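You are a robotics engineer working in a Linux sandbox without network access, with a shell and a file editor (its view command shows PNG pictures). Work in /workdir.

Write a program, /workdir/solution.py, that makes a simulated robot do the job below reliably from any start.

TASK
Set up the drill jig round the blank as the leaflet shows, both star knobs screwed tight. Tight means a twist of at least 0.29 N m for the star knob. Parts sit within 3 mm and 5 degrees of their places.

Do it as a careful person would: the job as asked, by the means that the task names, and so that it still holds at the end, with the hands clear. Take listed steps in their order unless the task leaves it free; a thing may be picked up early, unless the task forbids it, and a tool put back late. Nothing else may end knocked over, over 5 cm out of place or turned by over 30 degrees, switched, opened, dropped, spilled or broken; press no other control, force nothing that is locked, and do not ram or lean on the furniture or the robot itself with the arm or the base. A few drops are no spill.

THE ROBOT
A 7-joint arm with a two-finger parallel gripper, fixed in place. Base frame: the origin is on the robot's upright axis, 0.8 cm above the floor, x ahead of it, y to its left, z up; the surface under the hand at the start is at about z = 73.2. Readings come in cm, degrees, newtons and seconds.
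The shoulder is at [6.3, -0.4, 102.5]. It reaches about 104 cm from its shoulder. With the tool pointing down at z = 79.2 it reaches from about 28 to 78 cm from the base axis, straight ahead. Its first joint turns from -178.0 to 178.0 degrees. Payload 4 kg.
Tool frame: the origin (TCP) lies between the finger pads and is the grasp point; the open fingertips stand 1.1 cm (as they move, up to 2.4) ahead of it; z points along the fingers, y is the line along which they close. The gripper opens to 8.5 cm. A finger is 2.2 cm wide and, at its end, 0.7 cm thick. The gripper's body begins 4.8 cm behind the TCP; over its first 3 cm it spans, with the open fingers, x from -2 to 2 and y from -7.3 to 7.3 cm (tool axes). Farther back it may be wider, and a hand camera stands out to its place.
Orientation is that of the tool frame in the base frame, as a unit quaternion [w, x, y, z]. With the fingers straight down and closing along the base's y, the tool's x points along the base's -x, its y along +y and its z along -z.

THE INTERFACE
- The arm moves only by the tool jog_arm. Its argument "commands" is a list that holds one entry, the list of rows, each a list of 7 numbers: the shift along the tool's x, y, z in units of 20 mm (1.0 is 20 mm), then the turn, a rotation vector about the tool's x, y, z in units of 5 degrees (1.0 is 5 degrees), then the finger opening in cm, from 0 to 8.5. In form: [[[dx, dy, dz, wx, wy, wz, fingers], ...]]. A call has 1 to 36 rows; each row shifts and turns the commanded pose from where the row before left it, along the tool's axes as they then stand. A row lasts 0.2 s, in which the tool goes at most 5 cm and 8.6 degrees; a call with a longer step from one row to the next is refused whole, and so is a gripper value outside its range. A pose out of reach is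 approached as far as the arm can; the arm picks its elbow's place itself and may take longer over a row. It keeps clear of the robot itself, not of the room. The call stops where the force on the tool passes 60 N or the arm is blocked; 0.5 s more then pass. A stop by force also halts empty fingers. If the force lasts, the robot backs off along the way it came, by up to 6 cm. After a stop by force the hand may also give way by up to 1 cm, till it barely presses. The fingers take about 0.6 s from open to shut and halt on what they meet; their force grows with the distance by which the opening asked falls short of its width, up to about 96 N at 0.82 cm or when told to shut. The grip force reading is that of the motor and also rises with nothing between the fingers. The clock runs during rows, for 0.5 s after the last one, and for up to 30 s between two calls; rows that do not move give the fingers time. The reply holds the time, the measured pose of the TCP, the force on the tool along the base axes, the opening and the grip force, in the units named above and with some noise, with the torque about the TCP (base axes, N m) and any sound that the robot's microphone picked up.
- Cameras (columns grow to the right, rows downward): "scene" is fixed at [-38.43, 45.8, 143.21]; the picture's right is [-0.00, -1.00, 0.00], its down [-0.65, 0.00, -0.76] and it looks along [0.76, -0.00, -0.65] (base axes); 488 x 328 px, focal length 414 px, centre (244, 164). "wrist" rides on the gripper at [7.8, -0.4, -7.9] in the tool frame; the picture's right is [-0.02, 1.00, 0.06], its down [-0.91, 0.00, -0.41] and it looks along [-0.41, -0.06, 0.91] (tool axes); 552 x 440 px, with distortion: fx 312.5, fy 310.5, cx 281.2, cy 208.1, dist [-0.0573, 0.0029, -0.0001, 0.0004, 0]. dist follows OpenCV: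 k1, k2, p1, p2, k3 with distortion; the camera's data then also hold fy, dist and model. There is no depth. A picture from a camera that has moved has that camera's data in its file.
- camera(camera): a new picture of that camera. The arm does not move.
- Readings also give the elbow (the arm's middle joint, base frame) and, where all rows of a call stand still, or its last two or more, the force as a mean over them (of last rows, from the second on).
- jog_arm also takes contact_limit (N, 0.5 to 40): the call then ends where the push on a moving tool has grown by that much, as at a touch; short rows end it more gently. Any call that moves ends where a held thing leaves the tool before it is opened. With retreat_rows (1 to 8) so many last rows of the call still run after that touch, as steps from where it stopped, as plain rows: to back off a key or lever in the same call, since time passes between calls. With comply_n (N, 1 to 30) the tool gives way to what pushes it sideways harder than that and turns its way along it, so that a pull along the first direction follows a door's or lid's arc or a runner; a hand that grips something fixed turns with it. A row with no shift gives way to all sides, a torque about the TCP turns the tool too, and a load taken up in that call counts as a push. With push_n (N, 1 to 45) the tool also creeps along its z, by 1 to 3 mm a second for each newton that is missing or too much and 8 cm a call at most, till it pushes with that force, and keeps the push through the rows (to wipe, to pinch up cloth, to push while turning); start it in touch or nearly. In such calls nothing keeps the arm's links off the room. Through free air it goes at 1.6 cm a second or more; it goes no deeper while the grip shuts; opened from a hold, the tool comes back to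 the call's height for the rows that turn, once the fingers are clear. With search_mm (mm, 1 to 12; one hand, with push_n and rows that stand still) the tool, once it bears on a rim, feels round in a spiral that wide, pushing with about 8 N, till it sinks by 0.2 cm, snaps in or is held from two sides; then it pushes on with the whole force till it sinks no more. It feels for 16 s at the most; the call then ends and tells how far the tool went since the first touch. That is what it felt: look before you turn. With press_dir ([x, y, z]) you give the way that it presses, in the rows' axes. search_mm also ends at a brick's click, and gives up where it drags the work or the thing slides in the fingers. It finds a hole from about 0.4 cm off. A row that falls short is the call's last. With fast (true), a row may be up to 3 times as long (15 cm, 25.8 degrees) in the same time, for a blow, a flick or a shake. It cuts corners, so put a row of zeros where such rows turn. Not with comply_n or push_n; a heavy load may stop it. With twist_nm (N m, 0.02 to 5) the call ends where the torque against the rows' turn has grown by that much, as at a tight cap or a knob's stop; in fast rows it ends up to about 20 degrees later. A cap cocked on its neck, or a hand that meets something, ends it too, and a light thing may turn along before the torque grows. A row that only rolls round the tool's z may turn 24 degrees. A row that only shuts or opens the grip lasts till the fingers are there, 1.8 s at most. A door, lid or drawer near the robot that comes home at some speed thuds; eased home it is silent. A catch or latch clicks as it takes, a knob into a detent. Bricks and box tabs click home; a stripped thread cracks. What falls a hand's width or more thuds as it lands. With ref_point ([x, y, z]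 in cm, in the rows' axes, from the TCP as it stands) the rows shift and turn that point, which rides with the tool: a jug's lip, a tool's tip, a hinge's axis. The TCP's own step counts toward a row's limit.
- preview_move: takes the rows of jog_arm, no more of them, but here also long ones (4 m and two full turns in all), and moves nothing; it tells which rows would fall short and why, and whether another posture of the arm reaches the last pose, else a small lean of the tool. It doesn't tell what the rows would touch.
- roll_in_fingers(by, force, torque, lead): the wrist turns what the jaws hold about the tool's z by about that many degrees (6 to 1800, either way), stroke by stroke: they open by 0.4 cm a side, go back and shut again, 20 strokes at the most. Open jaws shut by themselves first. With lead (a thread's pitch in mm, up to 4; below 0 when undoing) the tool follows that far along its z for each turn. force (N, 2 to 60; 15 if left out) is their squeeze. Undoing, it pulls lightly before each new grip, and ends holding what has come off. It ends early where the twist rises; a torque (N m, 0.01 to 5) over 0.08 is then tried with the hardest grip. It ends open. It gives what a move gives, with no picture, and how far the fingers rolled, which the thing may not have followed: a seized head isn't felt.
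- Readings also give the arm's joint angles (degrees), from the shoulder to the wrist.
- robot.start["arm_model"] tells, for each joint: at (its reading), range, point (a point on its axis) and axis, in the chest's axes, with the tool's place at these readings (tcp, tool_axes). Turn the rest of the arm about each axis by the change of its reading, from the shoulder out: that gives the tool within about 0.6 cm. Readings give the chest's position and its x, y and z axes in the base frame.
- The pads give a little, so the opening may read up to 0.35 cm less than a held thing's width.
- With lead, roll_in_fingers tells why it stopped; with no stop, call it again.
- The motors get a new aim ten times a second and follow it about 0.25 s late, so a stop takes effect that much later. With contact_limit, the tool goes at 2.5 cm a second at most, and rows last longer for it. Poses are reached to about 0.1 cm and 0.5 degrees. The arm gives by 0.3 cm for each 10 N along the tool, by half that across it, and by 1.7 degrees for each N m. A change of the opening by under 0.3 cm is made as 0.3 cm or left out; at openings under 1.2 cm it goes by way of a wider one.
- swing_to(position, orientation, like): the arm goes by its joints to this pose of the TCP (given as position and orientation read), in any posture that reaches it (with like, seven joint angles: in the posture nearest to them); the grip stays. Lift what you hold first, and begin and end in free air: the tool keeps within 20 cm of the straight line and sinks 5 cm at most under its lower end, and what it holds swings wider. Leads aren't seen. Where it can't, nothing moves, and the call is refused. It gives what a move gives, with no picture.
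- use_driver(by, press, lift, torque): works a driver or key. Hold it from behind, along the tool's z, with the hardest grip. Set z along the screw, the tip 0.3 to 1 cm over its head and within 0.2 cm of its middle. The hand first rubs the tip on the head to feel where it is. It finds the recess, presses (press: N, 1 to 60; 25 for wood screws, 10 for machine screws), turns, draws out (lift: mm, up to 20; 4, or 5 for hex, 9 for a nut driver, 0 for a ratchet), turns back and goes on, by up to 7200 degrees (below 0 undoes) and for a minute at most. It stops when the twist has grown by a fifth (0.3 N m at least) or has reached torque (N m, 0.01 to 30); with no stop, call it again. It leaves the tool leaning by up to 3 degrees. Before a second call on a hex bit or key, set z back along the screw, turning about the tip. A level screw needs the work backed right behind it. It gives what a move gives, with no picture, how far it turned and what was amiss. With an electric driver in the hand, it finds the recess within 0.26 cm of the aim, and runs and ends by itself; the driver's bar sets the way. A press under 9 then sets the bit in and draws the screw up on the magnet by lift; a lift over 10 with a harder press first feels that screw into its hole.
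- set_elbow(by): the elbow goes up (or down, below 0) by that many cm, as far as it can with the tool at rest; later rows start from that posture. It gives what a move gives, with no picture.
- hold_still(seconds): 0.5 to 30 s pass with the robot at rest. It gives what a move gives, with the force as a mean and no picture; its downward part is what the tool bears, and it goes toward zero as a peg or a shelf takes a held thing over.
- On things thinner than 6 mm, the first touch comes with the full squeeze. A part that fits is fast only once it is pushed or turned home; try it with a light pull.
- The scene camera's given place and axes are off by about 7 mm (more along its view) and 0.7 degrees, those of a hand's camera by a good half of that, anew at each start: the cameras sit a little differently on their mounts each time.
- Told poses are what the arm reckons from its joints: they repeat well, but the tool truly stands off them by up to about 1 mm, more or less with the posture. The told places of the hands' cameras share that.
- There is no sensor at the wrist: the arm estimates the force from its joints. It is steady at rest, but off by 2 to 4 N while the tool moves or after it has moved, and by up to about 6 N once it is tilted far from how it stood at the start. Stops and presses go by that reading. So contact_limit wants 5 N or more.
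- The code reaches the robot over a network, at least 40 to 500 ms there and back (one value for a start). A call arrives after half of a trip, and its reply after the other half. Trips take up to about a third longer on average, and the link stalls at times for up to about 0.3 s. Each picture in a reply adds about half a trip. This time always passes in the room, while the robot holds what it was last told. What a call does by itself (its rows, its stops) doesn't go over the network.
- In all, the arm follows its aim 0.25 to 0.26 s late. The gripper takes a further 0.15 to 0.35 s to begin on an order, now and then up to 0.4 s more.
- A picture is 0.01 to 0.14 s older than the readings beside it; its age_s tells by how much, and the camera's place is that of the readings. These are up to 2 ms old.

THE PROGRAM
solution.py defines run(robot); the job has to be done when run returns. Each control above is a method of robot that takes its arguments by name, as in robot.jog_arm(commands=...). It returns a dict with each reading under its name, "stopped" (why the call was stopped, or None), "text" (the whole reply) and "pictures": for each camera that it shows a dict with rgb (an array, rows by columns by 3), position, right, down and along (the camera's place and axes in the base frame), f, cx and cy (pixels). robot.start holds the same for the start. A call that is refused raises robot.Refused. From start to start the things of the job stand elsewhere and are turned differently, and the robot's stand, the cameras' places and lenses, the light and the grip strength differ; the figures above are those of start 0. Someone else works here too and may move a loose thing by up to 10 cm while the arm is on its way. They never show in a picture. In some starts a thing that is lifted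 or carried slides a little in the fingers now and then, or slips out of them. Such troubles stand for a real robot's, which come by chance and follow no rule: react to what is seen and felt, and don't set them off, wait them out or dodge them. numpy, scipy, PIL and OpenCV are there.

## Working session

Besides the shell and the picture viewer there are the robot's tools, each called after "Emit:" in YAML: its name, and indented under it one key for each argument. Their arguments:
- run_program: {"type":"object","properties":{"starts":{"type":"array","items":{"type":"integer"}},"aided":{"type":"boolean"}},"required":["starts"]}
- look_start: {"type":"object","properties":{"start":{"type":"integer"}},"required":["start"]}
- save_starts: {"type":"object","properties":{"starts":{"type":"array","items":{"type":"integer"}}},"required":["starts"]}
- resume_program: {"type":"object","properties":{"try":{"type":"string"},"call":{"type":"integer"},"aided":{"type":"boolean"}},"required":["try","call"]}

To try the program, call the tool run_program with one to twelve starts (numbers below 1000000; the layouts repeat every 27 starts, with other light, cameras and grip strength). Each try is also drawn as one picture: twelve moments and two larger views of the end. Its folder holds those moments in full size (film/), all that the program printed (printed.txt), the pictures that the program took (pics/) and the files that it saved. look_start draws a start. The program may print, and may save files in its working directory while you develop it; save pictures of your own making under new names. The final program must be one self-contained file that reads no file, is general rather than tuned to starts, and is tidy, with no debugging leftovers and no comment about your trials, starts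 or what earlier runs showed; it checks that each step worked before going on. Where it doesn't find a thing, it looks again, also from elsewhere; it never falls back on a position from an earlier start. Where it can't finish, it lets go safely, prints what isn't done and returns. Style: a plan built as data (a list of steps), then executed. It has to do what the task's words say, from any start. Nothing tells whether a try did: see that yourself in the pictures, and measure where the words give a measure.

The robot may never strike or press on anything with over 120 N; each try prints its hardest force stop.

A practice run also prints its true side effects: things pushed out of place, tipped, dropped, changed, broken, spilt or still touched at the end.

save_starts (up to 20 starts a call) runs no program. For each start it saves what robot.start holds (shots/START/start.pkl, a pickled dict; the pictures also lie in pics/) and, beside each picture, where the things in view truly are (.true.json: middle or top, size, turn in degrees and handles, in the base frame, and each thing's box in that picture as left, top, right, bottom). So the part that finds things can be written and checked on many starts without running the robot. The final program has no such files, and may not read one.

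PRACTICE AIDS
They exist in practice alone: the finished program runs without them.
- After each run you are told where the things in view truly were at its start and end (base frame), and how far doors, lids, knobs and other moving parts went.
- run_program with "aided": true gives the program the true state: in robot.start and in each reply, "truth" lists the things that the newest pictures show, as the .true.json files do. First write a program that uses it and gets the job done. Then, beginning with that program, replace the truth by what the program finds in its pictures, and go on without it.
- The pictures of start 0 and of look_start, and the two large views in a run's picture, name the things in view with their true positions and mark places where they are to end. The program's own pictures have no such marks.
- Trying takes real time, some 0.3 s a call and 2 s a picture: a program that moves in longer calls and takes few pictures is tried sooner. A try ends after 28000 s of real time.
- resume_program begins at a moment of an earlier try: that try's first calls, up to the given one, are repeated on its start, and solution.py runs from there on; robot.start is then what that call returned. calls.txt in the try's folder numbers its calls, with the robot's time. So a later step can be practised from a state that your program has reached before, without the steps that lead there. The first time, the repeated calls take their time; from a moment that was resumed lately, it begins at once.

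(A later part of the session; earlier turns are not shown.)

```bash
cd /workdir && cat src/b_vision.py
```

```text
# ---------------------------------------------------------------- pictures

def tool_pose(reading):
    w, x, y, z = reading["orientation"]
    return Pose(np.array(reading["position"], float), Rotation.from_quat([x, y, z, w]).as_matrix())


def camera_pose(picture):
    axes = np.array([picture["right"], picture["down"], picture["along"]]).T
    return np.array(picture["position"], float), Rotation.from_matrix(axes).as_matrix()


def lookup(plane, pixels):
    columns, rows = (pixels[..., i].round().clip(0, plane.shape[1 - i] - 1).astype(int) for i in (0, 1))
    return plane[rows, columns]


def edge_vectors(image):
    """A picture's edges as vectors of their doubled angle, up to 1 long."""
    dx, dy = (cv2.Sobel(image, cv2.CV_32F, i, 1 - i, scale=1 / 8) for i in (1, 0))
    xx, yy, xy = (np.einsum("ijk,ijk->ij", a, b) for a, b in ((dx, dx), (dy, dy), (dx, dy)))
    return np.stack([xx - yy, 2 * xy]) / (xx + yy + 50)


def correlate(field, offsets, tangents):
    """For each cell of a field of edge vectors: how well an outline round it fits."""
    half = int(np.abs(offsets).max()) + 1
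    columns, rows = (offsets + half).round().astype(int).T
    doubled, score = 2 * np.radians(heading(tangents.T) + 90), 0
    for plane, values in zip(field, (np.cos(doubled), np.sin(doubled))):
        kernel = np.zeros((2 * half + 1,) * 2, np.float32)
        np.add.at(kernel, (rows, columns), values / len(offsets))
        score = score + cv2.filter2D(plane, -1, kernel, borderType=cv2.BORDER_CONSTANT)
    return score


class Mount:
    """The hand camera's told place on the tool, and its error (shift, turn) in the camera's axes."""

    def __init__(self, reading, picture):
        tool, (eye, axes) = tool_pose(reading), camera_pose(picture)
        self.at, self.axes = tool.local(eye), tool.axes.T @ axes
        self.set_error(np.zeros(6))

    def set_error(self, error):
        self.error, self.twist = error, turn(error[3:])


class View:
    """A picture with its camera; with a mount, one of the hand camera."""

    def __init__(self, picture, mount=None, opening=WIDE):
        self.image = cv2.GaussianBlur(np.asarray(picture["rgb"], np.float32), (0, 0), .8)
        self.focal = np.array([picture["f"], picture.get("fy", picture["f"])])
        self.centre = np.array([picture["cx"], picture["cy"]])
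        self.lens = picture.get("dist", np.zeros(5))
        self.told_eye, self.told_axes = camera_pose(picture)
        self.mount, self.opening = mount, opening
        self.clear = np.zeros(self.image.shape[:2], np.uint8)
        self.clear[3:-3, 3:-3] = 1
        if mount:
            axes = self.told_axes @ mount.axes.T
            self.tool = Pose(self.told_eye - axes @ mount.at, axes)
            self.mask_fingers()

    def mask(self, points):
        """Ignore the part of the picture that a convex thing covers."""
        cv2.fillConvexPoly(self.clear, cv2.convexHull(self.project(points).round().astype(np.int32)), 0)

    def mask_fingers(self):
        pad, tip = self.opening / 2, tip_reach(self.opening)
        slack = .1 if self.mount.error.any() else .6
        for side in (-1, 1):
            for half, thick, near, far in ((1.1, 1.2, 0, -4), (2, 3.2, -3.8, -8)):
                box = np.array([[x * (half + slack), side * y, tip + z] for x in (-1, 1)
                                for y in (pad - slack, pad + thick + slack) for z in (near + slack, far)])
                self.mask(self.tool.world(box))

    @cached_property
    def edges(self):
        return edge_vectors(self.image) * self.clear

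    @property
    def eye(self):
        return self.told_eye + self.told_axes @ self.mount.error[:3] if self.mount else self.told_eye

    def project(self, points):
        axes = self.told_axes @ self.mount.twist if self.mount else self.told_axes
        p = (points - self.eye) @ axes
        depth = np.maximum(p[..., 2], .5)
        x, y = p[..., 0] / depth, p[..., 1] / depth
        k1, k2, p1, p2, k3 = self.lens
        r2 = np.minimum(x * x + y * y, 2.5)
        gain = 1 + r2 * (k1 + r2 * (k2 + r2 * k3)) + 2 * (p1 * y + p2 * x)
        return np.stack([x * gain + p2 * r2, y * gain + p1 * r2], -1) * self.focal + self.centre

    def sees(self, pixels):
        """Whether pixels lie in the picture and are not masked."""
        return lookup(self.clear, pixels) > 0

    def colours(self, pixels):
        return cv2.remap(self.image, pixels.astype(np.float32), None, cv2.INTER_CUBIC,
                         borderMode=cv2.BORDER_REPLICATE)

    def sample(self, points):
        """The colours of those points that are in sight."""
        pixels = self.project(points)
        return self.colours(pixels[None])[0][self.sees(pixels)]

    def seek_edges(self, points, tangents, reach):
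        """For each edge point: its pixel, normal, distance to the picture's edge and that edge's weight."""
        pixels = self.project(points)
        along = self.project(points + .01 * tangents) - pixels
        normals = along[:, ::-1] * [1, -1] / (norm(along)[:, None] + 1e-12)
        steps = np.arange(-reach - 1.5, reach + 1.51, .5)
        profile = self.colours(pixels[:, None] + normals[:, None] * steps[:, None])
        slope = norm(profile[:, 2:] - profile[:, :-2])
        before, here, after, steps = slope[:, :-2], slope[:, 1:-1], slope[:, 2:], steps[2:-2]
        peak = (here >= before) & (here > after)
        best = (peak * np.sqrt(here) * np.exp(-.5 * (steps / reach) ** 2)).argmax(1)
        before, here, after, peak = (a[np.arange(len(best)), best] for a in (before, here, after, peak))
        offset = steps[best] + .25 * peak * (before - after) / np.minimum(before - 2 * here + after, -1e-6)
        return pixels, normals, offset, peak * np.clip((here - 2) / 8, 0, 1)

    def finger_edges(self):
        """The pale side faces of the open fingers, as marks that are fixed to the tool."""
        edges, pad = [], self.opening / 2
        for side in (-1, 1):
            edges += [segment((1.1, side * (pad + y), -2), (1.1, side * (pad + y), .6)) for y in (.16, .68)]
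            edges += [segment((1.1, side * (pad + .2), .75), (1.1, side * (pad + .64), .75), .1),
                      segment((1.1, side * (pad - .12), .75), (-1.1, side * (pad - .12), .75))]
        edges = np.vstack(edges)
        return self.tool.world(edges[:, :3]), edges[:, 3:] @ self.tool.axes.T


def fit(body, views, slack, reaches=(5, 3, 2), others=(), frame=np.eye(3), mount=None):
    """Move a body till its outline lies on the pictures' edges.

    slack tells how far it may shift (3), turn (3) and scale (1). Other bodies may hide it.
    With a mount, the camera's error is fitted too.
    """
    slack = np.concatenate([slack, np.zeros(7 - len(slack)), np.full(6, .7 if mount else 0.)])
    free, change = np.flatnonzero(slack), np.zeros(13)
    error, match = mount.error if mount else None, 0.

    def apply(trial):
        if mount:
            mount.set_error(error + trial[7:])
        return body.moved(trial, frame)

    def pixels_of(trial):
        moved = apply(trial)
        return np.vstack([v.project(moved.world(p) if rides else p) for v, p, rides in marks])

    for reach in reaches:
        now, marks, found = apply(change), [], []
        for view in views:
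            edges = now.outline(view.eye)
            points = now.world(edges[:, :3])
            seen = view.sees(view.project(points))
            for other in others:
                seen &= ~other.hides(points, view.eye, .12)
            if seen.sum() >= 12:
                marks.append((view, edges[seen, :3], True))
                found.append(view.seek_edges(points[seen], edges[seen, 3:] @ now.axes.T, reach))
            if mount:
                points, tangents = view.finger_edges()
                marks.append((view, points, False))
                found.append(view.seek_edges(points, tangents, reach))
        if not found:
            return replace(body, match=0.)
        pixels, normals, offsets, strengths = (np.concatenate(part) for part in zip(*found))
        slopes = np.stack([((pixels_of(change + 1e-4 * np.eye(13)[i]) - pixels) * normals).sum(1) / 1e-4
                           for i in free], 1)
        step = np.zeros(len(free))
        for i in range(1, 9):
            weights = .3 * strengths / (1 + ((offsets - slopes @ step) / max(.5, reach / i)) ** 2)
            step = np.linalg.solve(slopes.T @ (slopes * weights[:, None]) + np.diag(slack[free] ** -2.),
                                   slopes.T @ (weights * offsets) - change[free] / slack[free] ** 2)
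        change[free] += step
        match = np.mean(strengths * np.clip(1.35 - .65 * np.abs(offsets - slopes @ step), 0, 1))
    return replace(apply(change), match=match)


class Chart:
    """A level grid onto which pictures are laid, as if seen from straight above."""

    def __init__(self, centre, axes, depth, breadth, cell):
        xs, ys = np.meshgrid(np.arange(-depth, depth, cell), np.arange(-breadth, breadth, cell))
        self.points = np.dstack([xs, ys]) @ axes[:, :2].T + [*centre[:2], 0]
        self.axes, self.cell = axes, cell

    def place(self, column, row, height):
        return self.points[0, 0] + self.axes @ [column * self.cell, row * self.cell, height]

    def lay(self, view, height):
        pixels = view.project(self.points + height * UP)
        return view.colours(pixels), view.sees(pixels)

    def edge_field(self, views, height):
        """The edges that the views agree on at a height."""
        laid = [self.lay(view, height) for view in views]
        count = np.maximum(sum(seen for _, seen in laid), 1.5)
        return (sum(edge_vectors(image) * seen for image, seen in laid) / count).astype(np.float32)

    def match_face(self, field, body, yaws):
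        """For each cell: how well a body's face fits the edge field there, and at which yaw."""
        edges = body.face_edges() * body.scale / self.cell
        best, best_yaw = np.full(field.shape[1:], -1.), np.zeros(field.shape[1:])
        for yaw in yaws:
            score = correlate(field, edges[:, :3] @ rot_z(yaw)[:2].T, edges[:, 3:] @ rot_z(yaw)[:2].T)
            best_yaw[score > best] = yaw + heading(self.axes[:, 0])
            best = np.maximum(best, score)
        return best, best_yaw


# ---------------------------------------------------------------- finding things

def spot_base(view, chart, height):
    """The broadest blue patch of a picture as a base with its face at a height, or None."""
    image, seen = chart.lay(view, height)
    blueness = -tint(image)[..., :2].sum(-1) * seen
    deepest = ndimage.uniform_filter(blueness, int(5 / chart.cell)).max()
    patch = blueness > max(.1, .35 * deepest)
    depth = ndimage.distance_transform_edt(ndimage.binary_closing(patch, iterations=int(.9 / chart.cell)))
    if depth.max() * chart.cell < 2.5:
        return None
    labels, _ = ndimage.label(depth * chart.cell > 1)
    cells = np.argwhere(labels == labels.flat[depth.argmax()])[:, ::-1]
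    (column, row), sides, angle = cv2.minAreaRect(cells.astype(np.float32))
    scale = (max(sides) * chart.cell + 2) / BASE.block[0]
    axes = chart.axes @ rot_z(angle + (90 if sides[1] > sides[0] else 0))
    return Body(BASE, chart.place(column, row, height - scale * BASE.face), axes, scale)


def outline_base(view, near):
    """The bare base in one picture of the hand camera, taken to be as high as a guess, or None."""
    rough = spot_base(view, Chart(near, np.eye(3), 25, 25, .15), near[2])
    if rough is None:
        return None
    slack = [1, 1, 0, .5, .5, 4, .08]
    tries = [fit(rough.moved(np.array([x, 0, 0, 0, 0, 0, -abs(x) / 11]), rough.axes), [view], slack, (12, 7, 4, 2))
             for x in (0, -.8, .8)]
    best = max(tries, key=lambda body: body.match)
    return best if best.match > .7 else None


def calibrate(mount, sights):
    """Find the camera's error and the base from (view, base as that view alone shows it) pairs."""
    marks = np.array([[x, y, BASE.face] for x in (-9, 0, 9) for y in (-4, 4)])
    first = replace(sights[0][1], axes=rot_z(sights[0][1].yaw))
    targets = [view.project(base.world(marks * ([1, 1, 1] if base.axes[:, 0] @ first.axes[:, 0] > 0 else [-1, -1, 1])))
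               for view, base in sights]

    def apply(x):
        mount.set_error(x[5:])
        return first.moved(np.array([*x[:3], 0, 0, *x[3:5]]), np.eye(3))

    def misses(x):
        points = apply(x).world(marks)
        return np.concatenate([(view.project(points) - target).ravel()
                               for (view, _), target in zip(sights, targets)] + [x[5:]])

    base = apply(least_squares(misses, np.zeros(11), loss="soft_l1", x_scale="jac").x)
    return fit(base, [view for view, _ in sights], [1, 1, 1, 0, 0, 2, .05], (5, 4, 3, 2), mount=mount)


def find_leaflet(views, base, outward):
    """Find the leaflet behind the base by the steps from table to white at its lower edge and its sides."""
    def rise(grid):
        """The mean step in whiteness at each inner column of a grid of points."""
        white = np.ma.stack([np.ma.array(np.log(view.colours(pixels).min(-1).clip(0) + 20), mask=~view.sees(pixels))
                             for view in views for pixels in [view.project(grid)]])
        steps = (white[..., 2:] - white[..., :-2]).clip(-.6, .6).mean(0).filled(0).mean(0)
        return np.pad(ndimage.uniform_filter1d(steps, 3), 1)

    def lower_edge(yaw):
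        chart, height = Chart(base.at + 16 * rot_z(yaw)[:, 0], rot_z(yaw), 13, 17, .2), base.at[2] + .8
        steps = rise(chart.points[::3] + height * UP)
        return steps.max(), yaw, chart.place(steps.argmax(), len(chart.points) / 2, height)

    yaw = max(map(lower_edge, outward + np.arange(-45, 46, 2.5)))[1]
    strength, yaw, foot = max(map(lower_edge, yaw + np.arange(-2, 2.1, .5)))
    if strength < .12:
        return None
    sides = np.arange(-36, 36, .2)
    steps = rise(Leaflet(foot, rot_z(yaw), 0).grid(np.arange(.5, 10, .5), sides))
    pairs = (steps[:, None] - steps) * (np.abs(sides - sides[:, None] - 43) < 6)
    right, left = sides[list(np.unravel_index(pairs.argmax(), pairs.shape))]
    return Leaflet(foot + rot_z(yaw)[:, 1] * (right + left) / 2, rot_z(yaw), (left - right) / 2)


def tint(colours):
    """Logarithms of red to green, of green to blue and of the brightness."""
    colours = colours.clip(0) + 8
    logs = np.log(colours)
    return np.stack([logs[..., 0] - logs[..., 1], logs[..., 1] - logs[..., 2], np.log(colours.mean(-1))], -1)


class Table:
    """The table's colour, taken round the base, and the rectangle that this colour fills."""

    def __init__(self, views, chart, base):
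        spots = np.vstack([base.world(ring(np.zeros(3), r)[:, :3] * [2, 1, 1]) for r in (7.5, 8.5)])
        self.tint = np.median(tint(np.vstack([view.sample(spots) for view in views])), 0)[:2]
        votes = sum(seen * np.sign(.15 - norm(tint(image)[..., :2] - self.tint))
                    for image, seen in (chart.lay(view, base.at[2]) for view in views))
        labels, _ = ndimage.label(ndimage.binary_opening(votes > 0, iterations=3))
        cells = np.argwhere((labels > 0) & (np.bincount(labels.ravel())[labels] > 100 / chart.cell ** 2))
        centre, sides, angle = cv2.minAreaRect(np.float32(cells[:, ::-1]))
        self.at, self.axes = chart.place(*centre, base.at[2]), chart.axes @ rot_z(angle)
        self.half = np.array(sides) * chart.cell / 2

    def margin(self, points):
        """How far inside its edge points lie."""
        return (self.half - np.abs((points - self.at) @ self.axes[:, :2])).min(-1)

    def border(self):
        corners = self.at + np.array([[-1, -1], [1, -1], [1, 1], [-1, 1]]) * self.half @ self.axes[:, :2].T
        return np.vstack([np.linspace(corners[i - 1], corners[i], 30) for i in range(4)])


def colour_miss(body, views, table):
    """How far a body is from its kind's colour. Faces glint, so a wall counts more for the brightness."""
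    kind, tints = body.kind, []
    for view in views:
        if kind.block:
            face = wall = np.array([[x, y, 1] for x in np.linspace(-.4, .4, 9) for y in (-.35, .35)]) * kind.block
        else:
            face = ring(kind.face * UP, .36 * kind.width)[:, :3]
            wall = [rot_z(heading(body.local(view.eye)) + angle) @ [.45 * kind.width, 0, max(kind.face - .6, .2)]
                    for angle in range(-40, 41, 10)]
            if abs((view.eye - body.top) @ body.axes[:, 2]) < .6 * norm(view.eye - body.top):
                face = wall
        ground = tint(view.sample(np.vstack([ring(body.at, r + kind.width / 2)[:, :3] for r in (3, 7)])))
        ground = ground[norm(ground[:, :2] - table.tint) < .15]
        face, wall = (tint(view.sample(body.world(spots))) for spots in (face, wall))
        if len(face) > 6 and len(wall) and len(ground) > 12:
            face, wall, ground = (np.median(samples, 0) for samples in (face, wall, ground))
            tints.append([*face[:2], (face[2] + 2 * wall[2]) / 3 - ground[2]])
    if not tints:
        return 1.
    seen = np.median(tints, 0)
    return norm(seen - seen.clip(*np.transpose(kind.tints)))


def candidates(chart, field, model, count, allowed=True):
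    """The places where a standing part's face fits the edge field best."""
    yaws = np.arange(0, 180, 1.5) if model.kind.block else np.arange(0, 60, 10) if model.kind.lobes else [0]
    score, yaw = chart.match_face(field, model, yaws)
    peaks = np.argwhere((score == ndimage.maximum_filter(score, int(2 / chart.cell))) & (score > .3) & allowed)
    peaks = sorted(peaks, key=lambda cell: -score[tuple(cell)])[:count]
    return [replace(model, at=chart.place(column, row, model.at[2]), axes=rot_z(yaw[row, column]))
            for row, column in peaks]


def confirm(body, views, table, rise=0.):
    """Fit a candidate in the nearest views and rate it by its outline and its colour."""
    rim = body.world(body.face_edges()[:, :3])
    views = sorted((view for view in views if view.sees(view.project(rim)).mean() > .4),
                   key=lambda view: norm(view.eye - body.at))[:3]
    spin = 3 if body.kind.block or body.kind.lobes else 0
    body = fit(body, views, [.5, .5, rise, 0, 0, spin], (4, 3, 2))
    matches = [fit(body, [view], [.15, .15], (2, 2)).match for view in views]
    return replace(body, match=np.mean(matches or 0) - .6 * colour_miss(body, views, table))


def find_parts(views, chart, base, table, wanted):
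    """The standing parts of the wanted kinds; where kinds compete for a place, the best fit wins."""
    fields, found = {}, []
    for large in (True, False):
        taken = [body.distance(chart.points + body.middle[2] * UP) for body in [base, *found]]
        allowed, rated = np.min(taken, 0) > .6, []
        for kind in (kind for kind in dict.fromkeys(wanted) if bool(kind.block) == large):
            for lift in {0, kind.rest}:
                model = replace(base, kind=kind, at=base.at + lift * UP, axes=np.eye(3))
                level = kind.face + lift
                if level not in fields:
                    fields[level] = chart.edge_field(views, model.top[2])
                rated += [confirm(body, views, table, .3 if kind.rest else 0)
                          for body in candidates(chart, fields[level], model, 3 if large else 12, allowed)]
        for body in sorted(rated, key=lambda body: -body.match):
            spare = sum(other.kind is body.kind for other in found) < wanted.count(body.kind)
            if spare and body.match > .5 and all(norm((other.at - body.at)[:2]) > 1.5 for other in found):
                found.append(body)
    return found


def strange_pixels(view, bodies, table):
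    """The pixels over the table that show neither the table nor a known thing."""
    def cover(points):
        hull = cv2.convexHull(view.project(points).round().astype(np.int32))
        return cv2.fillConvexPoly(0 * view.clear, hull, 1) & view.clear > 0

    def like_most(region, shade):
        usual = np.median(colours[region], 0) if region.any() else np.ones(3)
        return region & (colours @ usual > .992 * lengths * norm(usual)) & (lengths > shade * norm(usual))

    colours, strange = view.image + 8, cover(table.border())
    lengths = norm(colours)
    strange &= ~like_most(strange, 0)
    for body in bodies:
        if body.kind.block:
            strange &= ~like_most(cover(body.skin()), .5 if body.kind is BLANK else 0)
        for x, r, foot, top in body.kind.drums:
            strange &= ~cover(body.world(np.vstack([ring((x, 0, z), r + .4)[:, :3] for z in (foot, top + .3)])))
    return strange


def spot_colour(model, views, chart, bodies, table):
    """The places, best first, where a kind's colour shows on an unknown thing."""
    spots = np.array([chart.points[::3, ::3] + (model.at[2] + height) * UP for height in np.arange(.5, 8.1, .75)])
    total = count = 0
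    for view in views:
        tints = tint(view.image)
        tints[..., 2] -= np.median(tints[..., 2][view.clear > 0])
        alike = strange_pixels(view, bodies, table) & (norm(tints - tints.clip(*np.transpose(model.kind.tints))) < .06)
        share = cv2.GaussianBlur(np.float32(alike), (0, 0), .4 * model.size * view.focal[0] / (view.eye - model.at)[2])
        pixels = view.project(spots)
        total, count = total + view.sees(pixels) * lookup(share, pixels), count + view.sees(pixels)
    score = total / np.maximum(count, 2) * (1 - .03 * (spots[..., 2] - model.at[2]))
    peaks = (score == ndimage.maximum_filter(score, (23, 9, 9))) & (score > .03)
    return list(spots[peaks][np.argsort(-score[peaks])])


def attitudes(kind):
    """Attitudes that sample the ways in which a part may have come to rest."""
    if kind.block:
        return Rotation.from_euler("ZYX", list(product(range(0, 180, 6), range(-28, 29, 14), (-25, 0, 25))), True).as_matrix()
    return [rot_z(yaw) @ turn([0, tip, 0]) @ rot_z(spin)
            for tip in range(0, 181 if len(kind.drums) > 1 else 91, 18)
            for yaw in np.linspace(0, 360, int(1 + 20 * np.sin(np.radians(tip))), endpoint=False)
            for spin in ((0, 30) if kind.lobes else (0,))]


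def match_attitudes(model, centre, spots, views):
    """For each attitude of a part, the spot round a centre where its outline fits the views best."""
    fields, found = [], []
    for view in views:
        origin, zoom = view.project(centre), (2.5 if model.kind.block else 7) * norm(view.eye - centre) / view.focal[0]
        cells = (zoom * (view.project(spots) - origin)).round().astype(int)
        half = np.abs(cells).max() + 40
        warp = np.column_stack([zoom * np.eye(2), half - zoom * origin])
        field = [cv2.warpAffine(cv2.GaussianBlur(plane, (0, 0), .5 / zoom), warp, (2 * half + 1,) * 2) for plane in view.edges]
        fields.append((view, origin, zoom, field, (cells[:, 1] + half, cells[:, 0] + half)))
    count = np.maximum(sum(view.sees(view.project(spots)) for view in views), 2)
    for axes in attitudes(model.kind):
        body, score = model.posed(centre, axes), 0
        for view, origin, zoom, field, cells in fields:
            edges = body.outline(view.eye)
            pixels, ahead = (view.project(body.world(edges[:, :3] + step * edges[:, 3:])) for step in (0, .01))
            score = score + correlate(field, zoom * (pixels - origin), ahead - pixels)[cells]
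        score = score / count * (spots[:, 2] + body.skin()[:, 2].min() - centre[2] > model.at[2] - .4)
        found.append(replace(body.posed(spots[score.argmax()], axes), match=score.max()))
    return found


def stem_excess(pin, views):
    """By how much more steel shows at a lying pin's stem than at its tip, which is thinner."""
    excess = 0
    for view in views:
        sight = pin.local(view.eye)
        across = np.outer(np.linspace(-.9, .9, 37), rot_z(heading(sight))[:, 1])
        for sign in (-1, 1):
            strips = np.array([across + (1.7 - sign * along) * UP for along in np.linspace(1.05, 1.5, 6)])
            white = view.colours(view.project(pin.world(strips))).min(-1)
            excess += sign * (white - np.percentile(white, 35)).clip(0).mean() * max(0, .5 - abs(sight[2]) / norm(sight))
    return excess


def find_fallen(model, centre, views, table, others, tries):
    """The best fit of a part in any attitude round a place; the model stands on the table."""
    spots = centre + (np.indices((21, 21, 21)).reshape(3, -1).T / 10 - 1) * (np.array([1.2, 1.2, 2.2]) + model.size / 3)
    views = sorted(views, key=lambda view: (not view.sees(view.project(centre)), norm(view.eye - centre)))[:3]
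    others = [other for other in others if other.distance(centre) < model.size + 6]
    best = replace(model, match=0.)
    for body in sorted(match_attitudes(model, centre, spots, views), key=lambda body: -body.match)[:tries]:
        spin = 12 if body.kind.block or body.kind.lobes else 0
        body = fit(body, views, [.5, .5, .5, 12, 12, spin], (10, 6, 3, 2) if body.kind.block else (5, 3, 2), others, body.axes)
        body.match -= .6 * colour_miss(body, views, table)
        if body.kind is PIN:
            body.match += np.clip(stem_excess(body, views) / 100, -.06, .06)
        if body.match > best.match and body.skin()[:, 2].min() > model.at[2] - .5 and not any(o.cuts(body) for o in others):
            best = body
    return best


def find_clutter(views, chart, bodies, table):
    """Points on the clear edges of unknown things, and points over all that may belong to such things."""
    def edge_points(height, strength, known, top):
        cells = (np.hypot(*chart.edge_field(views, table.at[2] + height)) > strength) & (table.margin(chart.points) > 1.2)
        points = chart.points[::2, ::2][cells[::2, ::2]]
        apart = np.min([body.distance(points + body.middle[2] * UP) for body in known], 0) > 1.3
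        return points[apart] + (table.at[2] + top) * UP

    edges = np.vstack([edge_points(height, .6, bodies, height) for height in (1.2, 2.4, 3.6)])
    return edges, edge_points(.8, .33, [body for body in bodies if body.at[2] < table.at[2] + .7 or body.tip], 3.7)
```

```bash
cd /workdir && cat src/c_arm.py src/d_bench.py
```

```text
# ---------------------------------------------------------------- the arm

CAMERA, CAMERA_SIZE = np.array([8.3, 0, -9]), 3.3   # a ball round it, in the tool's frame
WRIST = ((3.9, -7.5), (4.8, -13))                   # the radius behind a z of the tool


def hand_axes(azimuth, tilt=0., lean=0.):
    """Fingers down, the camera toward the azimuth; tilt swings the fingers that way, lean across it."""
    return Rotation.from_euler("ZYX", [azimuth, -tilt, lean + 180], degrees=True).as_matrix()


def hand_angles(axes):
    azimuth, pitch, roll = Rotation.from_matrix(axes).as_euler("ZYX", degrees=True)
    return np.array([azimuth, -pitch, wrap(roll - 180)])


def hand_boxes(opening):
    """The gripper as boxes in the tool's frame: half their size in x and y, and their front in z."""
    pad, tip = opening / 2, tip_reach(opening)
    return ((1.1, pad + .75, tip), (1.1, pad + 1.4, tip - .8), (1.1, pad + 2.2, tip - 2.2),
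            (2, pad + 3.2, tip - 3.6), (2, pad / 2 + 5.2, -3.6), (2, pad / 4.5 + 6.4, -5))


@cache
def hand_skin(opening):
    """Points on the hand, in the tool's frame."""
    points = [[i * x, j * y, z] for x, y, z in hand_boxes(opening) for i in (-1, 0, 1) for j in (-1, 1)]
    rings = [ring(z * UP, radius) for radius, z in WRIST]
    rings += [ring(CAMERA + CAMERA_SIZE * np.sin(a) * UP, CAMERA_SIZE * np.cos(a)) for a in (0, .7, 1.3)]
    return np.vstack([points, np.vstack(rings)[::7, :3]])


def hand_gaps(pose, points, opening, width=None):
    """How far points are from the hand, with its fingers anywhere between an opening and a width."""
    p = pose.local(points)
    x, y, z = np.abs(p[:, 0]), np.abs(p[:, 1]), p[:, 2]
    between = np.minimum((width or opening) / 2 - y, z + 5)
    gaps = [np.max([x - half, y - far, z - front, -8.8 - z, between], 0) for half, far, front in hand_boxes(opening)]
    gaps += [np.maximum(np.hypot(x, y) - radius, z - front) for radius, front in WRIST]
    return np.min(gaps + [norm(p - CAMERA) - CAMERA_SIZE], 0)


class Arm:
    """Moves the tool and keeps what it holds, in the tool's frame."""

    def __init__(self, robot):
        self.robot, self.held, self.fingers = robot, None, WIDE
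        self.note(robot.start)
        self.mount = Mount(robot.start, robot.start["pictures"]["wrist"])
        model = robot.start["arm_model"]
        joints = np.array(model["point"])
        self.shoulder = np.array([*joints[0, :2], joints[1, 2]]) + robot.start["chest position"]
        self.upper, self.fore, self.hand = norm(np.diff([*joints[1::2], model["tcp"]], axis=0))

    def note(self, reading):
        self.pose, self.opening, self.joints = tool_pose(reading), reading["opening"], reading["joint angles"]
        if self.held and (self.opening < self.held.width - .7 or "left the tool" in reading["text"]):
            name, self.held = self.held.kind.name, None
            raise Trouble(f"the {name} left the fingers")
        return reading

    def bearing(self, point):
        return heading(point - self.shoulder)

    def overreach(self, pose):
        return norm(pose.backed(self.hand).at - self.shoulder) - (self.upper + self.fore - .8)

    def twist(self, pose):
        """How far the camera is turned from pointing away from the robot."""
        return wrap(heading(pose.axes[:, 0]) - self.bearing(pose.at))

    def bends(self, pose):
        """The angles of shoulder, elbow and wrist in a pose, with the elbow up."""
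        wrist = pose.backed(self.hand).at - self.shoulder
        upper, fore, span = self.upper, self.fore, norm(wrist)
        shoulder = arccos(wrist[2] / span) - arccos((upper ** 2 + span ** 2 - fore ** 2) / (2 * upper * span))
        elbow = arccos((span ** 2 - upper ** 2 - fore ** 2) / (2 * upper * fore))
        forearm = rot_z(heading(wrist)) @ turn([0, shoulder + elbow, 0])[:, 2]
        return shoulder, elbow, arccos(forearm @ pose.axes[:, 2])

    def reaches(self, pose, rise=0.):
        if max(self.overreach(pose), self.overreach(pose.raised(rise))) > 0 or abs(self.twist(pose)) > 125:
            return False
        shoulder, elbow, wrist = self.bends(pose)
        return shoulder > 10 and elbow < 138 and wrist < 110

    def within_reach(self, pose):
        """The pose, drawn toward the robot as far as need be."""
        while self.overreach(pose) > 0:
            pose = Pose(pose.at - .2 * rot_z(self.bearing(pose.at))[:, 0], pose.axes)
        return pose

    def path(self, goals, stride):
        """Poses a row apart that lead through the goals, turning the way that the last joint allows."""
        def numbers(pose):
            azimuth = self.bearing(pose.at) + middle + wrap(self.twist(pose) - middle)
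            return np.array([*pose.at, azimuth, *hand_angles(pose.axes)[1:]])

        middle, poses = np.clip(wrap(self.twist(self.pose) - self.joints[6]), -40, 40), [self.pose]
        for goal in goals:
            a, b = numbers(poses[-1]), numbers(goal)
            count = int(max(norm((b - a)[:3]) / stride, np.abs(b - a)[3:].sum() / 8.2)) + 1
            poses += [Pose(x[:3], hand_axes(*x[3:])) for x in np.linspace(a, b, count + 1)[1:]]
        return poses

    def jog(self, rows, **options):
        rows = [[*map(float, row), float(self.fingers)] for row in rows]
        return self.note(self.robot.jog_arm(commands=[rows], **options))

    def move(self, *goals, stride=4., **options):
        """Go through poses; tell whether the tool got there without a touch that was allowed for."""
        poses = self.path(goals, stride)
        rows = [[*a.local(b.at) / 2, *Rotation.from_matrix(a.axes.T @ b.axes).as_rotvec(degrees=True) / 5]
                for a, b in zip(poses, poses[1:])]
        for first in range(0, len(rows), 36):
            stopped = self.jog(rows[first:first + 36], **options)["stopped"]
            if stopped and not options:
                raise Trouble(f"the arm {stopped}")
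            if stopped:
                return False
        if not options and norm(self.pose.at - goals[-1].at) > .7:
            raise Trouble("the arm fell short of its goal")
        return True

    def lower(self, height, force, stride=.14):
        """Go straight down to a height, or till the push has grown to a force."""
        return self.move(self.pose.raised(height - self.pose.at[2]), stride=stride, contact_limit=force)

    def rise(self, distance, stride=1.5):
        self.move(self.within_reach(self.pose.raised(distance)), stride=stride)

    def push(self, force, rows, **options):
        """Press straight down during rows."""
        return self.jog(rows, push_n=force, press_dir=(-UP @ self.pose.axes).tolist(), **options)

    def right_elbow(self):
        """Bring the elbow back up if it has wandered sideways."""
        if abs(self.joints[2]) > 30:
            with suppress(self.robot.Refused):
                self.note(self.robot.set_elbow(by=30))

    def grip(self, opening):
        self.fingers = min(opening, WIDE)
        self.jog(np.zeros((1, 6)))

    def release(self):
        self.held = None
        self.grip(self.opening + 1.1)

    def look(self):
        return View(self.robot.camera(camera="wrist")["pictures"]["wrist"], self.mount, self.opening)

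    def viewpoint(self, target, distance, azimuth, tilt):
        """The pose whose camera has a point in the middle of its picture."""
        axes = hand_axes(azimuth, tilt)
        return Pose(target - axes @ (distance * self.mount.axes[:, 2] + self.mount.at), axes)


# ---------------------------------------------------------------- the bench

class Bench:
    """Knows where things are, and moves the arm among them."""

    def __init__(self, arm):
        self.arm = arm
        self.base = self.leaflet = self.table = None
        self.loose, self.done = [], []
        self.clutter = self.rough = np.zeros((0, 3))

    @property
    def level(self):
        return self.base.at[2] if self.base else TABLE_GUESS

    def seat(self, step):
        return replace(self.base, kind=step.kind, at=self.base.world(step.seat))

    def jig(self):
        return [self.base] + [self.seat(step) for step in self.done]

    def obstacles(self, near, distance=22, skip=None):
        """Points on the known things round a place."""
        points = np.vstack([self.leaflet.points] + [body.skin() for body in self.jig() + self.loose if body is not skip])
        return points[norm((points - near)[:, :2]) < distance]

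    def relief(self, margin):
        """A function that tells how high things stand within a margin round points."""
        def cells(points):
            return tuple(np.moveaxis((2 * (points - self.base.at)[..., :2] + 140).round().astype(int).clip(0, 280), -1, 0))

        tops, heights = np.vstack([self.obstacles(self.base.at, 65), self.rough]), np.full((281, 281), self.level)
        np.maximum.at(heights, cells(tops), tops[:, 2])
        heights = ndimage.maximum_filter(heights, int(4 * margin) + 1)
        return lambda points: heights[cells(points)]

    def route(self, poses, load, margin):
        """Bend a straight path sideways and upward into the lowest short one that keeps a load off all things."""
        relief, places, tolls = self.relief(margin), [], []
        shifts = np.outer(np.arange(-30, 31) / 2, rot_z(heading(poses[-1].at - poses[0].at))[:, 1])
        for pose in poses:
            points = pose.world(load) + shifts[:, None]
            lifts = (relief(points) + margin - points[..., 2]).max(1).clip(0)
            places.append(pose.at + shifts + np.outer(lifts, UP))
            brink = (5 - self.table.margin(points[:, -1])).clip(0) if self.arm.held else 0
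            tolls.append(1 + (lifts - lifts.min()) / 2 + brink + 10 * self.arm.overreach(Pose(places[-1], pose.axes)).clip(0))
        totals, choices = 1e6 * norm(shifts), []
        for before, after, toll in zip(places, places[1:], tolls[1:]):
            sums = totals + np.hypot(norm((after[:, None] - before)[..., :2]), margin) * toll[:, None]
            totals = sums.min(1)
            choices.append(sums.argmin(1))
        lanes = [len(shifts) // 2]
        for choice in reversed(choices):
            lanes.insert(0, choice[lanes[0]])
        count = np.arange(len(poses))
        places = np.array(places)[count, lanes]
        places[:, 2] = np.max(places[:, 2] - 1.5 * margin * (np.abs(count - count[:, None]) - .5).clip(0), 1)
        return [self.arm.within_reach(Pose(place, pose.axes)) for place, pose in zip(places, poses)]

    def travel(self, goal):
        """Take the empty hand to a pose, well over the top of the jig."""
        arm = self.arm
        arm.right_elbow()
        poses = [pose.raised(max(0, self.level + 15 - pose.at[2])) for pose in arm.path([goal], 3.5)]
        arm.move(*(self.route(poses, hand_skin(WIDE), 2.5) if self.leaflet else poses), goal, stride=4.5)

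    def carry(self, goal):
        """Take the held part to a pose slowly and no higher than need be, so that a fall does no harm."""
        arm = self.arm
        poses = [pose.raised(self.level - pose.at[2]) for pose in arm.path([goal], 1.3)]
        load = np.vstack([hand_skin(arm.held.width), arm.held.skin(), arm.held.middle])
        arm.move(*self.route(poses, load, 1.5 if arm.held.kind.block else 1), goal, stride=2)

    def view_from(self, target, distance, azimuth, tilt):
        """Look at a point, with less tilt if the arm would be cramped."""
        poses = [self.arm.viewpoint(target, distance, azimuth, less) for less in range(tilt, -1, -2)]
        self.travel(self.arm.within_reach(next((pose for pose in poses if self.arm.bends(pose)[0] > 14), poses[-1])))
        return self.arm.look()

    def sight_base(self):
        """A first view of the base: where the scene camera shows it, or else anywhere round the hand."""
        arm, height = self.arm, TABLE_GUESS + BASE.face
        scene = View(arm.robot.camera(camera="scene")["pictures"]["scene"])
        spotted = spot_base(scene, Chart(arm.shoulder, np.eye(3), 100, 100, .3), height)
        sweep = [arm.shoulder * [1, 1, 0] + rot_z(arm.bearing(arm.pose.at) + angle) @ [56, 0, height]
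                 for angle in (0, 25, -25, 50, -50)]
        for place in ([spotted.top] if spotted else []) + sweep:
            view = self.view_from(place, 38, arm.bearing(place), 20)
            base = outline_base(view, place)
            if base:
                return view, base
        raise Trouble("the jig base was not found")

    def find_jig(self):
        """Find the base, calibrate the hand camera on it and find the leaflet."""
        arm, sights = self.arm, [self.sight_base()]
        top, outward = sights[0][1].top, arm.bearing(sights[0][1].at)
        for side, tilt in ((0, 24), (-110, 0), (-50, 0), (50, 0), (110, 0)):
            view = self.view_from(top - rot_z(outward + side)[:, 0], 25, outward + side, tilt)
            sights.append((view, outline_base(view, top)))
        views, sights = [view for view, _ in sights], [sight for sight in sights if sight[1]]
        base = calibrate(arm.mount, sights)
        if len(sights) < 4 or base.match < .75:
            raise Trouble("the views of the jig base do not agree")
        self.base, self.leaflet = base, find_leaflet(views, base, outward)
        if not self.leaflet:
            raise Trouble("the leaflet was not found")

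    def survey(self):
        """Look the whole table over for the jig, the parts that are still needed and other things."""
        if not self.leaflet:
            self.find_jig()
        leaflet, views, self.arm.fingers = self.leaflet, [], WIDE
        for depth, side, tilt in ((-6, 9, 30), (-4, 27, 32), (-24, 24, 24), (-24, 8, 24),
                                  (-24, -8, 24), (-24, -24, 24), (-4, -27, 32), (-6, -9, 30)):
            views.append(self.view_from(leaflet.at + leaflet.axes @ [depth, side, 0], 31, heading(leaflet.axes[:, 0]), tilt))
            views[-1].mask(leaflet.points)
        chart = Chart(leaflet.at - 10 * leaflet.axes[:, 0], leaflet.axes, 30, 46, .12)
        first, self.table = not self.table, self.table or Table(views, chart, self.base)
        self.follow_jig(views, chart)
        wanted = [step.kind for step in PLAN if step not in self.done]
        found = find_parts(views, chart, self.base, self.table, wanted)
        self.loose = [body for body in found
                      if first or any(old.kind is body.kind and norm(old.at - body.at) < 1 for old in self.loose)]
        self.clutter, self.rough = find_clutter(views, chart, [self.base] + self.loose, self.table)
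        for kind in wanted:
            if sum(body.kind is kind for body in self.loose) < wanted.count(kind):
                self.hunt(kind, views, chart, [body.middle for body in found if body not in self.loose])
                self.clutter, self.rough = find_clutter(views, chart, [self.base] + self.loose, self.table)

    def follow_jig(self, views, chart):
        """Find the base anew if it has been shifted."""
        field = chart.edge_field(views, self.base.top[2])
        tries = [fit(body, views, [.5, .5, 0, 0, 0, 2]) for body in [self.base] + candidates(chart, field, self.base, 3)]
        best = max(tries, key=lambda body: body.match)
        if norm(best.at - self.base.at) > .4 or abs(wrap(best.yaw - self.base.yaw, 180)) > 2:
            self.base = replace(best, axes=rot_z(self.base.yaw + wrap(best.yaw - self.base.yaw, 180)))

    def hunt(self, kind, views, chart, places):
        """Seek a part that has fallen or been moved, and look closely at the likeliest places."""
        model, known, seen = replace(self.base, kind=kind), self.jig() + self.loose, []
        places = spot_colour(model, views, chart, known, self.table)[:8] + places
        guesses = [find_fallen(model, place, views, self.table, known, 6) for place in places]
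        while guesses and len(seen) < 3 and all(body.match < .68 for body in seen):
            guess = max(guesses, key=lambda body: body.match)
            guesses = [body for body in guesses if norm(body.middle - guess.middle) > 1.5 and body.match > guess.match - .15]
            seen.append(self.inspect(guess))
        best = max(seen, key=lambda body: body.match, default=None)
        if best and best.match > .48:
            self.loose.append(best)

    def inspect(self, guess):
        """A part near a guess, in whatever attitude close views from three sides show."""
        arm, place, options = self.arm, guess.middle, []
        points = self.obstacles(place, 35)
        for side, tilt in product(range(-100, 101, 25), range(0, 61, 12)):
            pose = arm.viewpoint(place, 22 + guess.size / 2, arm.bearing(place) + side, tilt)
            sight = pose.axes @ arm.mount.axes[:, 2]
            screened = norm(self.leaflet.points[:, None] - place + np.outer(range(4, 22, 2), sight)).min() < 1.5
            if arm.reaches(pose) and not screened and hand_gaps(pose, points, WIDE).min(initial=9) > 2:
                options.append((tilt * (1 + abs(side) / 100), sight, pose))
        if len(options) < 3:
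            return guess
        chosen = max(combinations(options, 3), key=lambda three: min(
            .6, *(norm(a[1] - b[1]) for a, b in combinations(three, 2))) - sum(option[0] for option in three) / 600)
        views, arm.fingers = [], WIDE
        for _, _, pose in chosen:
            self.travel(pose)
            views.append(arm.look())
        body = find_fallen(replace(self.base, kind=guess.kind), place, views, self.table, self.jig() + self.loose, 16)
        if len(body.kind.drums) == 1 and body.tip > 90:
            body = body.posed(body.middle, body.axes * [1, -1, -1])
        if body.tip < (2 if body.kind.block else 8):
            body = body.posed(body.middle, rot_z(body.yaw))
        gap = body.skin()[:, 2].min() - self.level
        return replace(body, at=body.at - gap * (gap < .3) * UP)

    def refind(self, part, view):
        """A loose part as a close view shows it, or None if it is no longer there."""
        if part.tip:
            seen = fit(part, [view], [.3, .3], (8, 5, 3, 2))
            return part if seen.match > .35 and norm(seen.at - part.at) < .5 else None
        chart = Chart(part.at, np.eye(3), part.size + 3, part.size + 3, .08)
        near = norm((chart.points - part.at)[..., :2]) < 1.5
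        found = [confirm(body, [view], self.table)
                 for body in [part] + candidates(chart, chart.edge_field([view, view], part.top[2]), part, 2, near)]
        best = max(found, key=lambda body: body.match)
        return best if best.match > .45 else None

    def track_jig(self, view):
        """Bring the base up to date with a close view."""
        others = self.jig()[1:] + ([view.tool.carry(self.arm.held)] if self.arm.held else [])
        base = fit(self.base, [view], [.5, .5, .05, 0, 0, 2], (10, 6, 3, 2), others)
        if base.match < .5:
            raise Trouble("the jig is not where it was")
        self.base = replace(base, at=np.array([*base.at[:2], self.level]))
        return base

    def free_spots(self, size):
        """Spots for a part on the table, the roomiest and nearest first."""
        chart = Chart(self.table.at, self.table.axes, *self.table.half, 1)
        spots = chart.points + self.level * UP
        room = np.minimum(ndimage.distance_transform_edt(self.relief(.5)(spots) <= self.level), self.table.margin(spots) - 2)
        far = norm((spots - self.arm.shoulder)[..., :2])
        cost = norm(spots - self.arm.pose.at) - 12 * np.minimum(room - size, 3)
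        good = ((room > 2.5) & (far > 38) & (far < 67))[::2, ::2]
        return spots[::2, ::2][good][np.argsort(cost[::2, ::2][good])]
```

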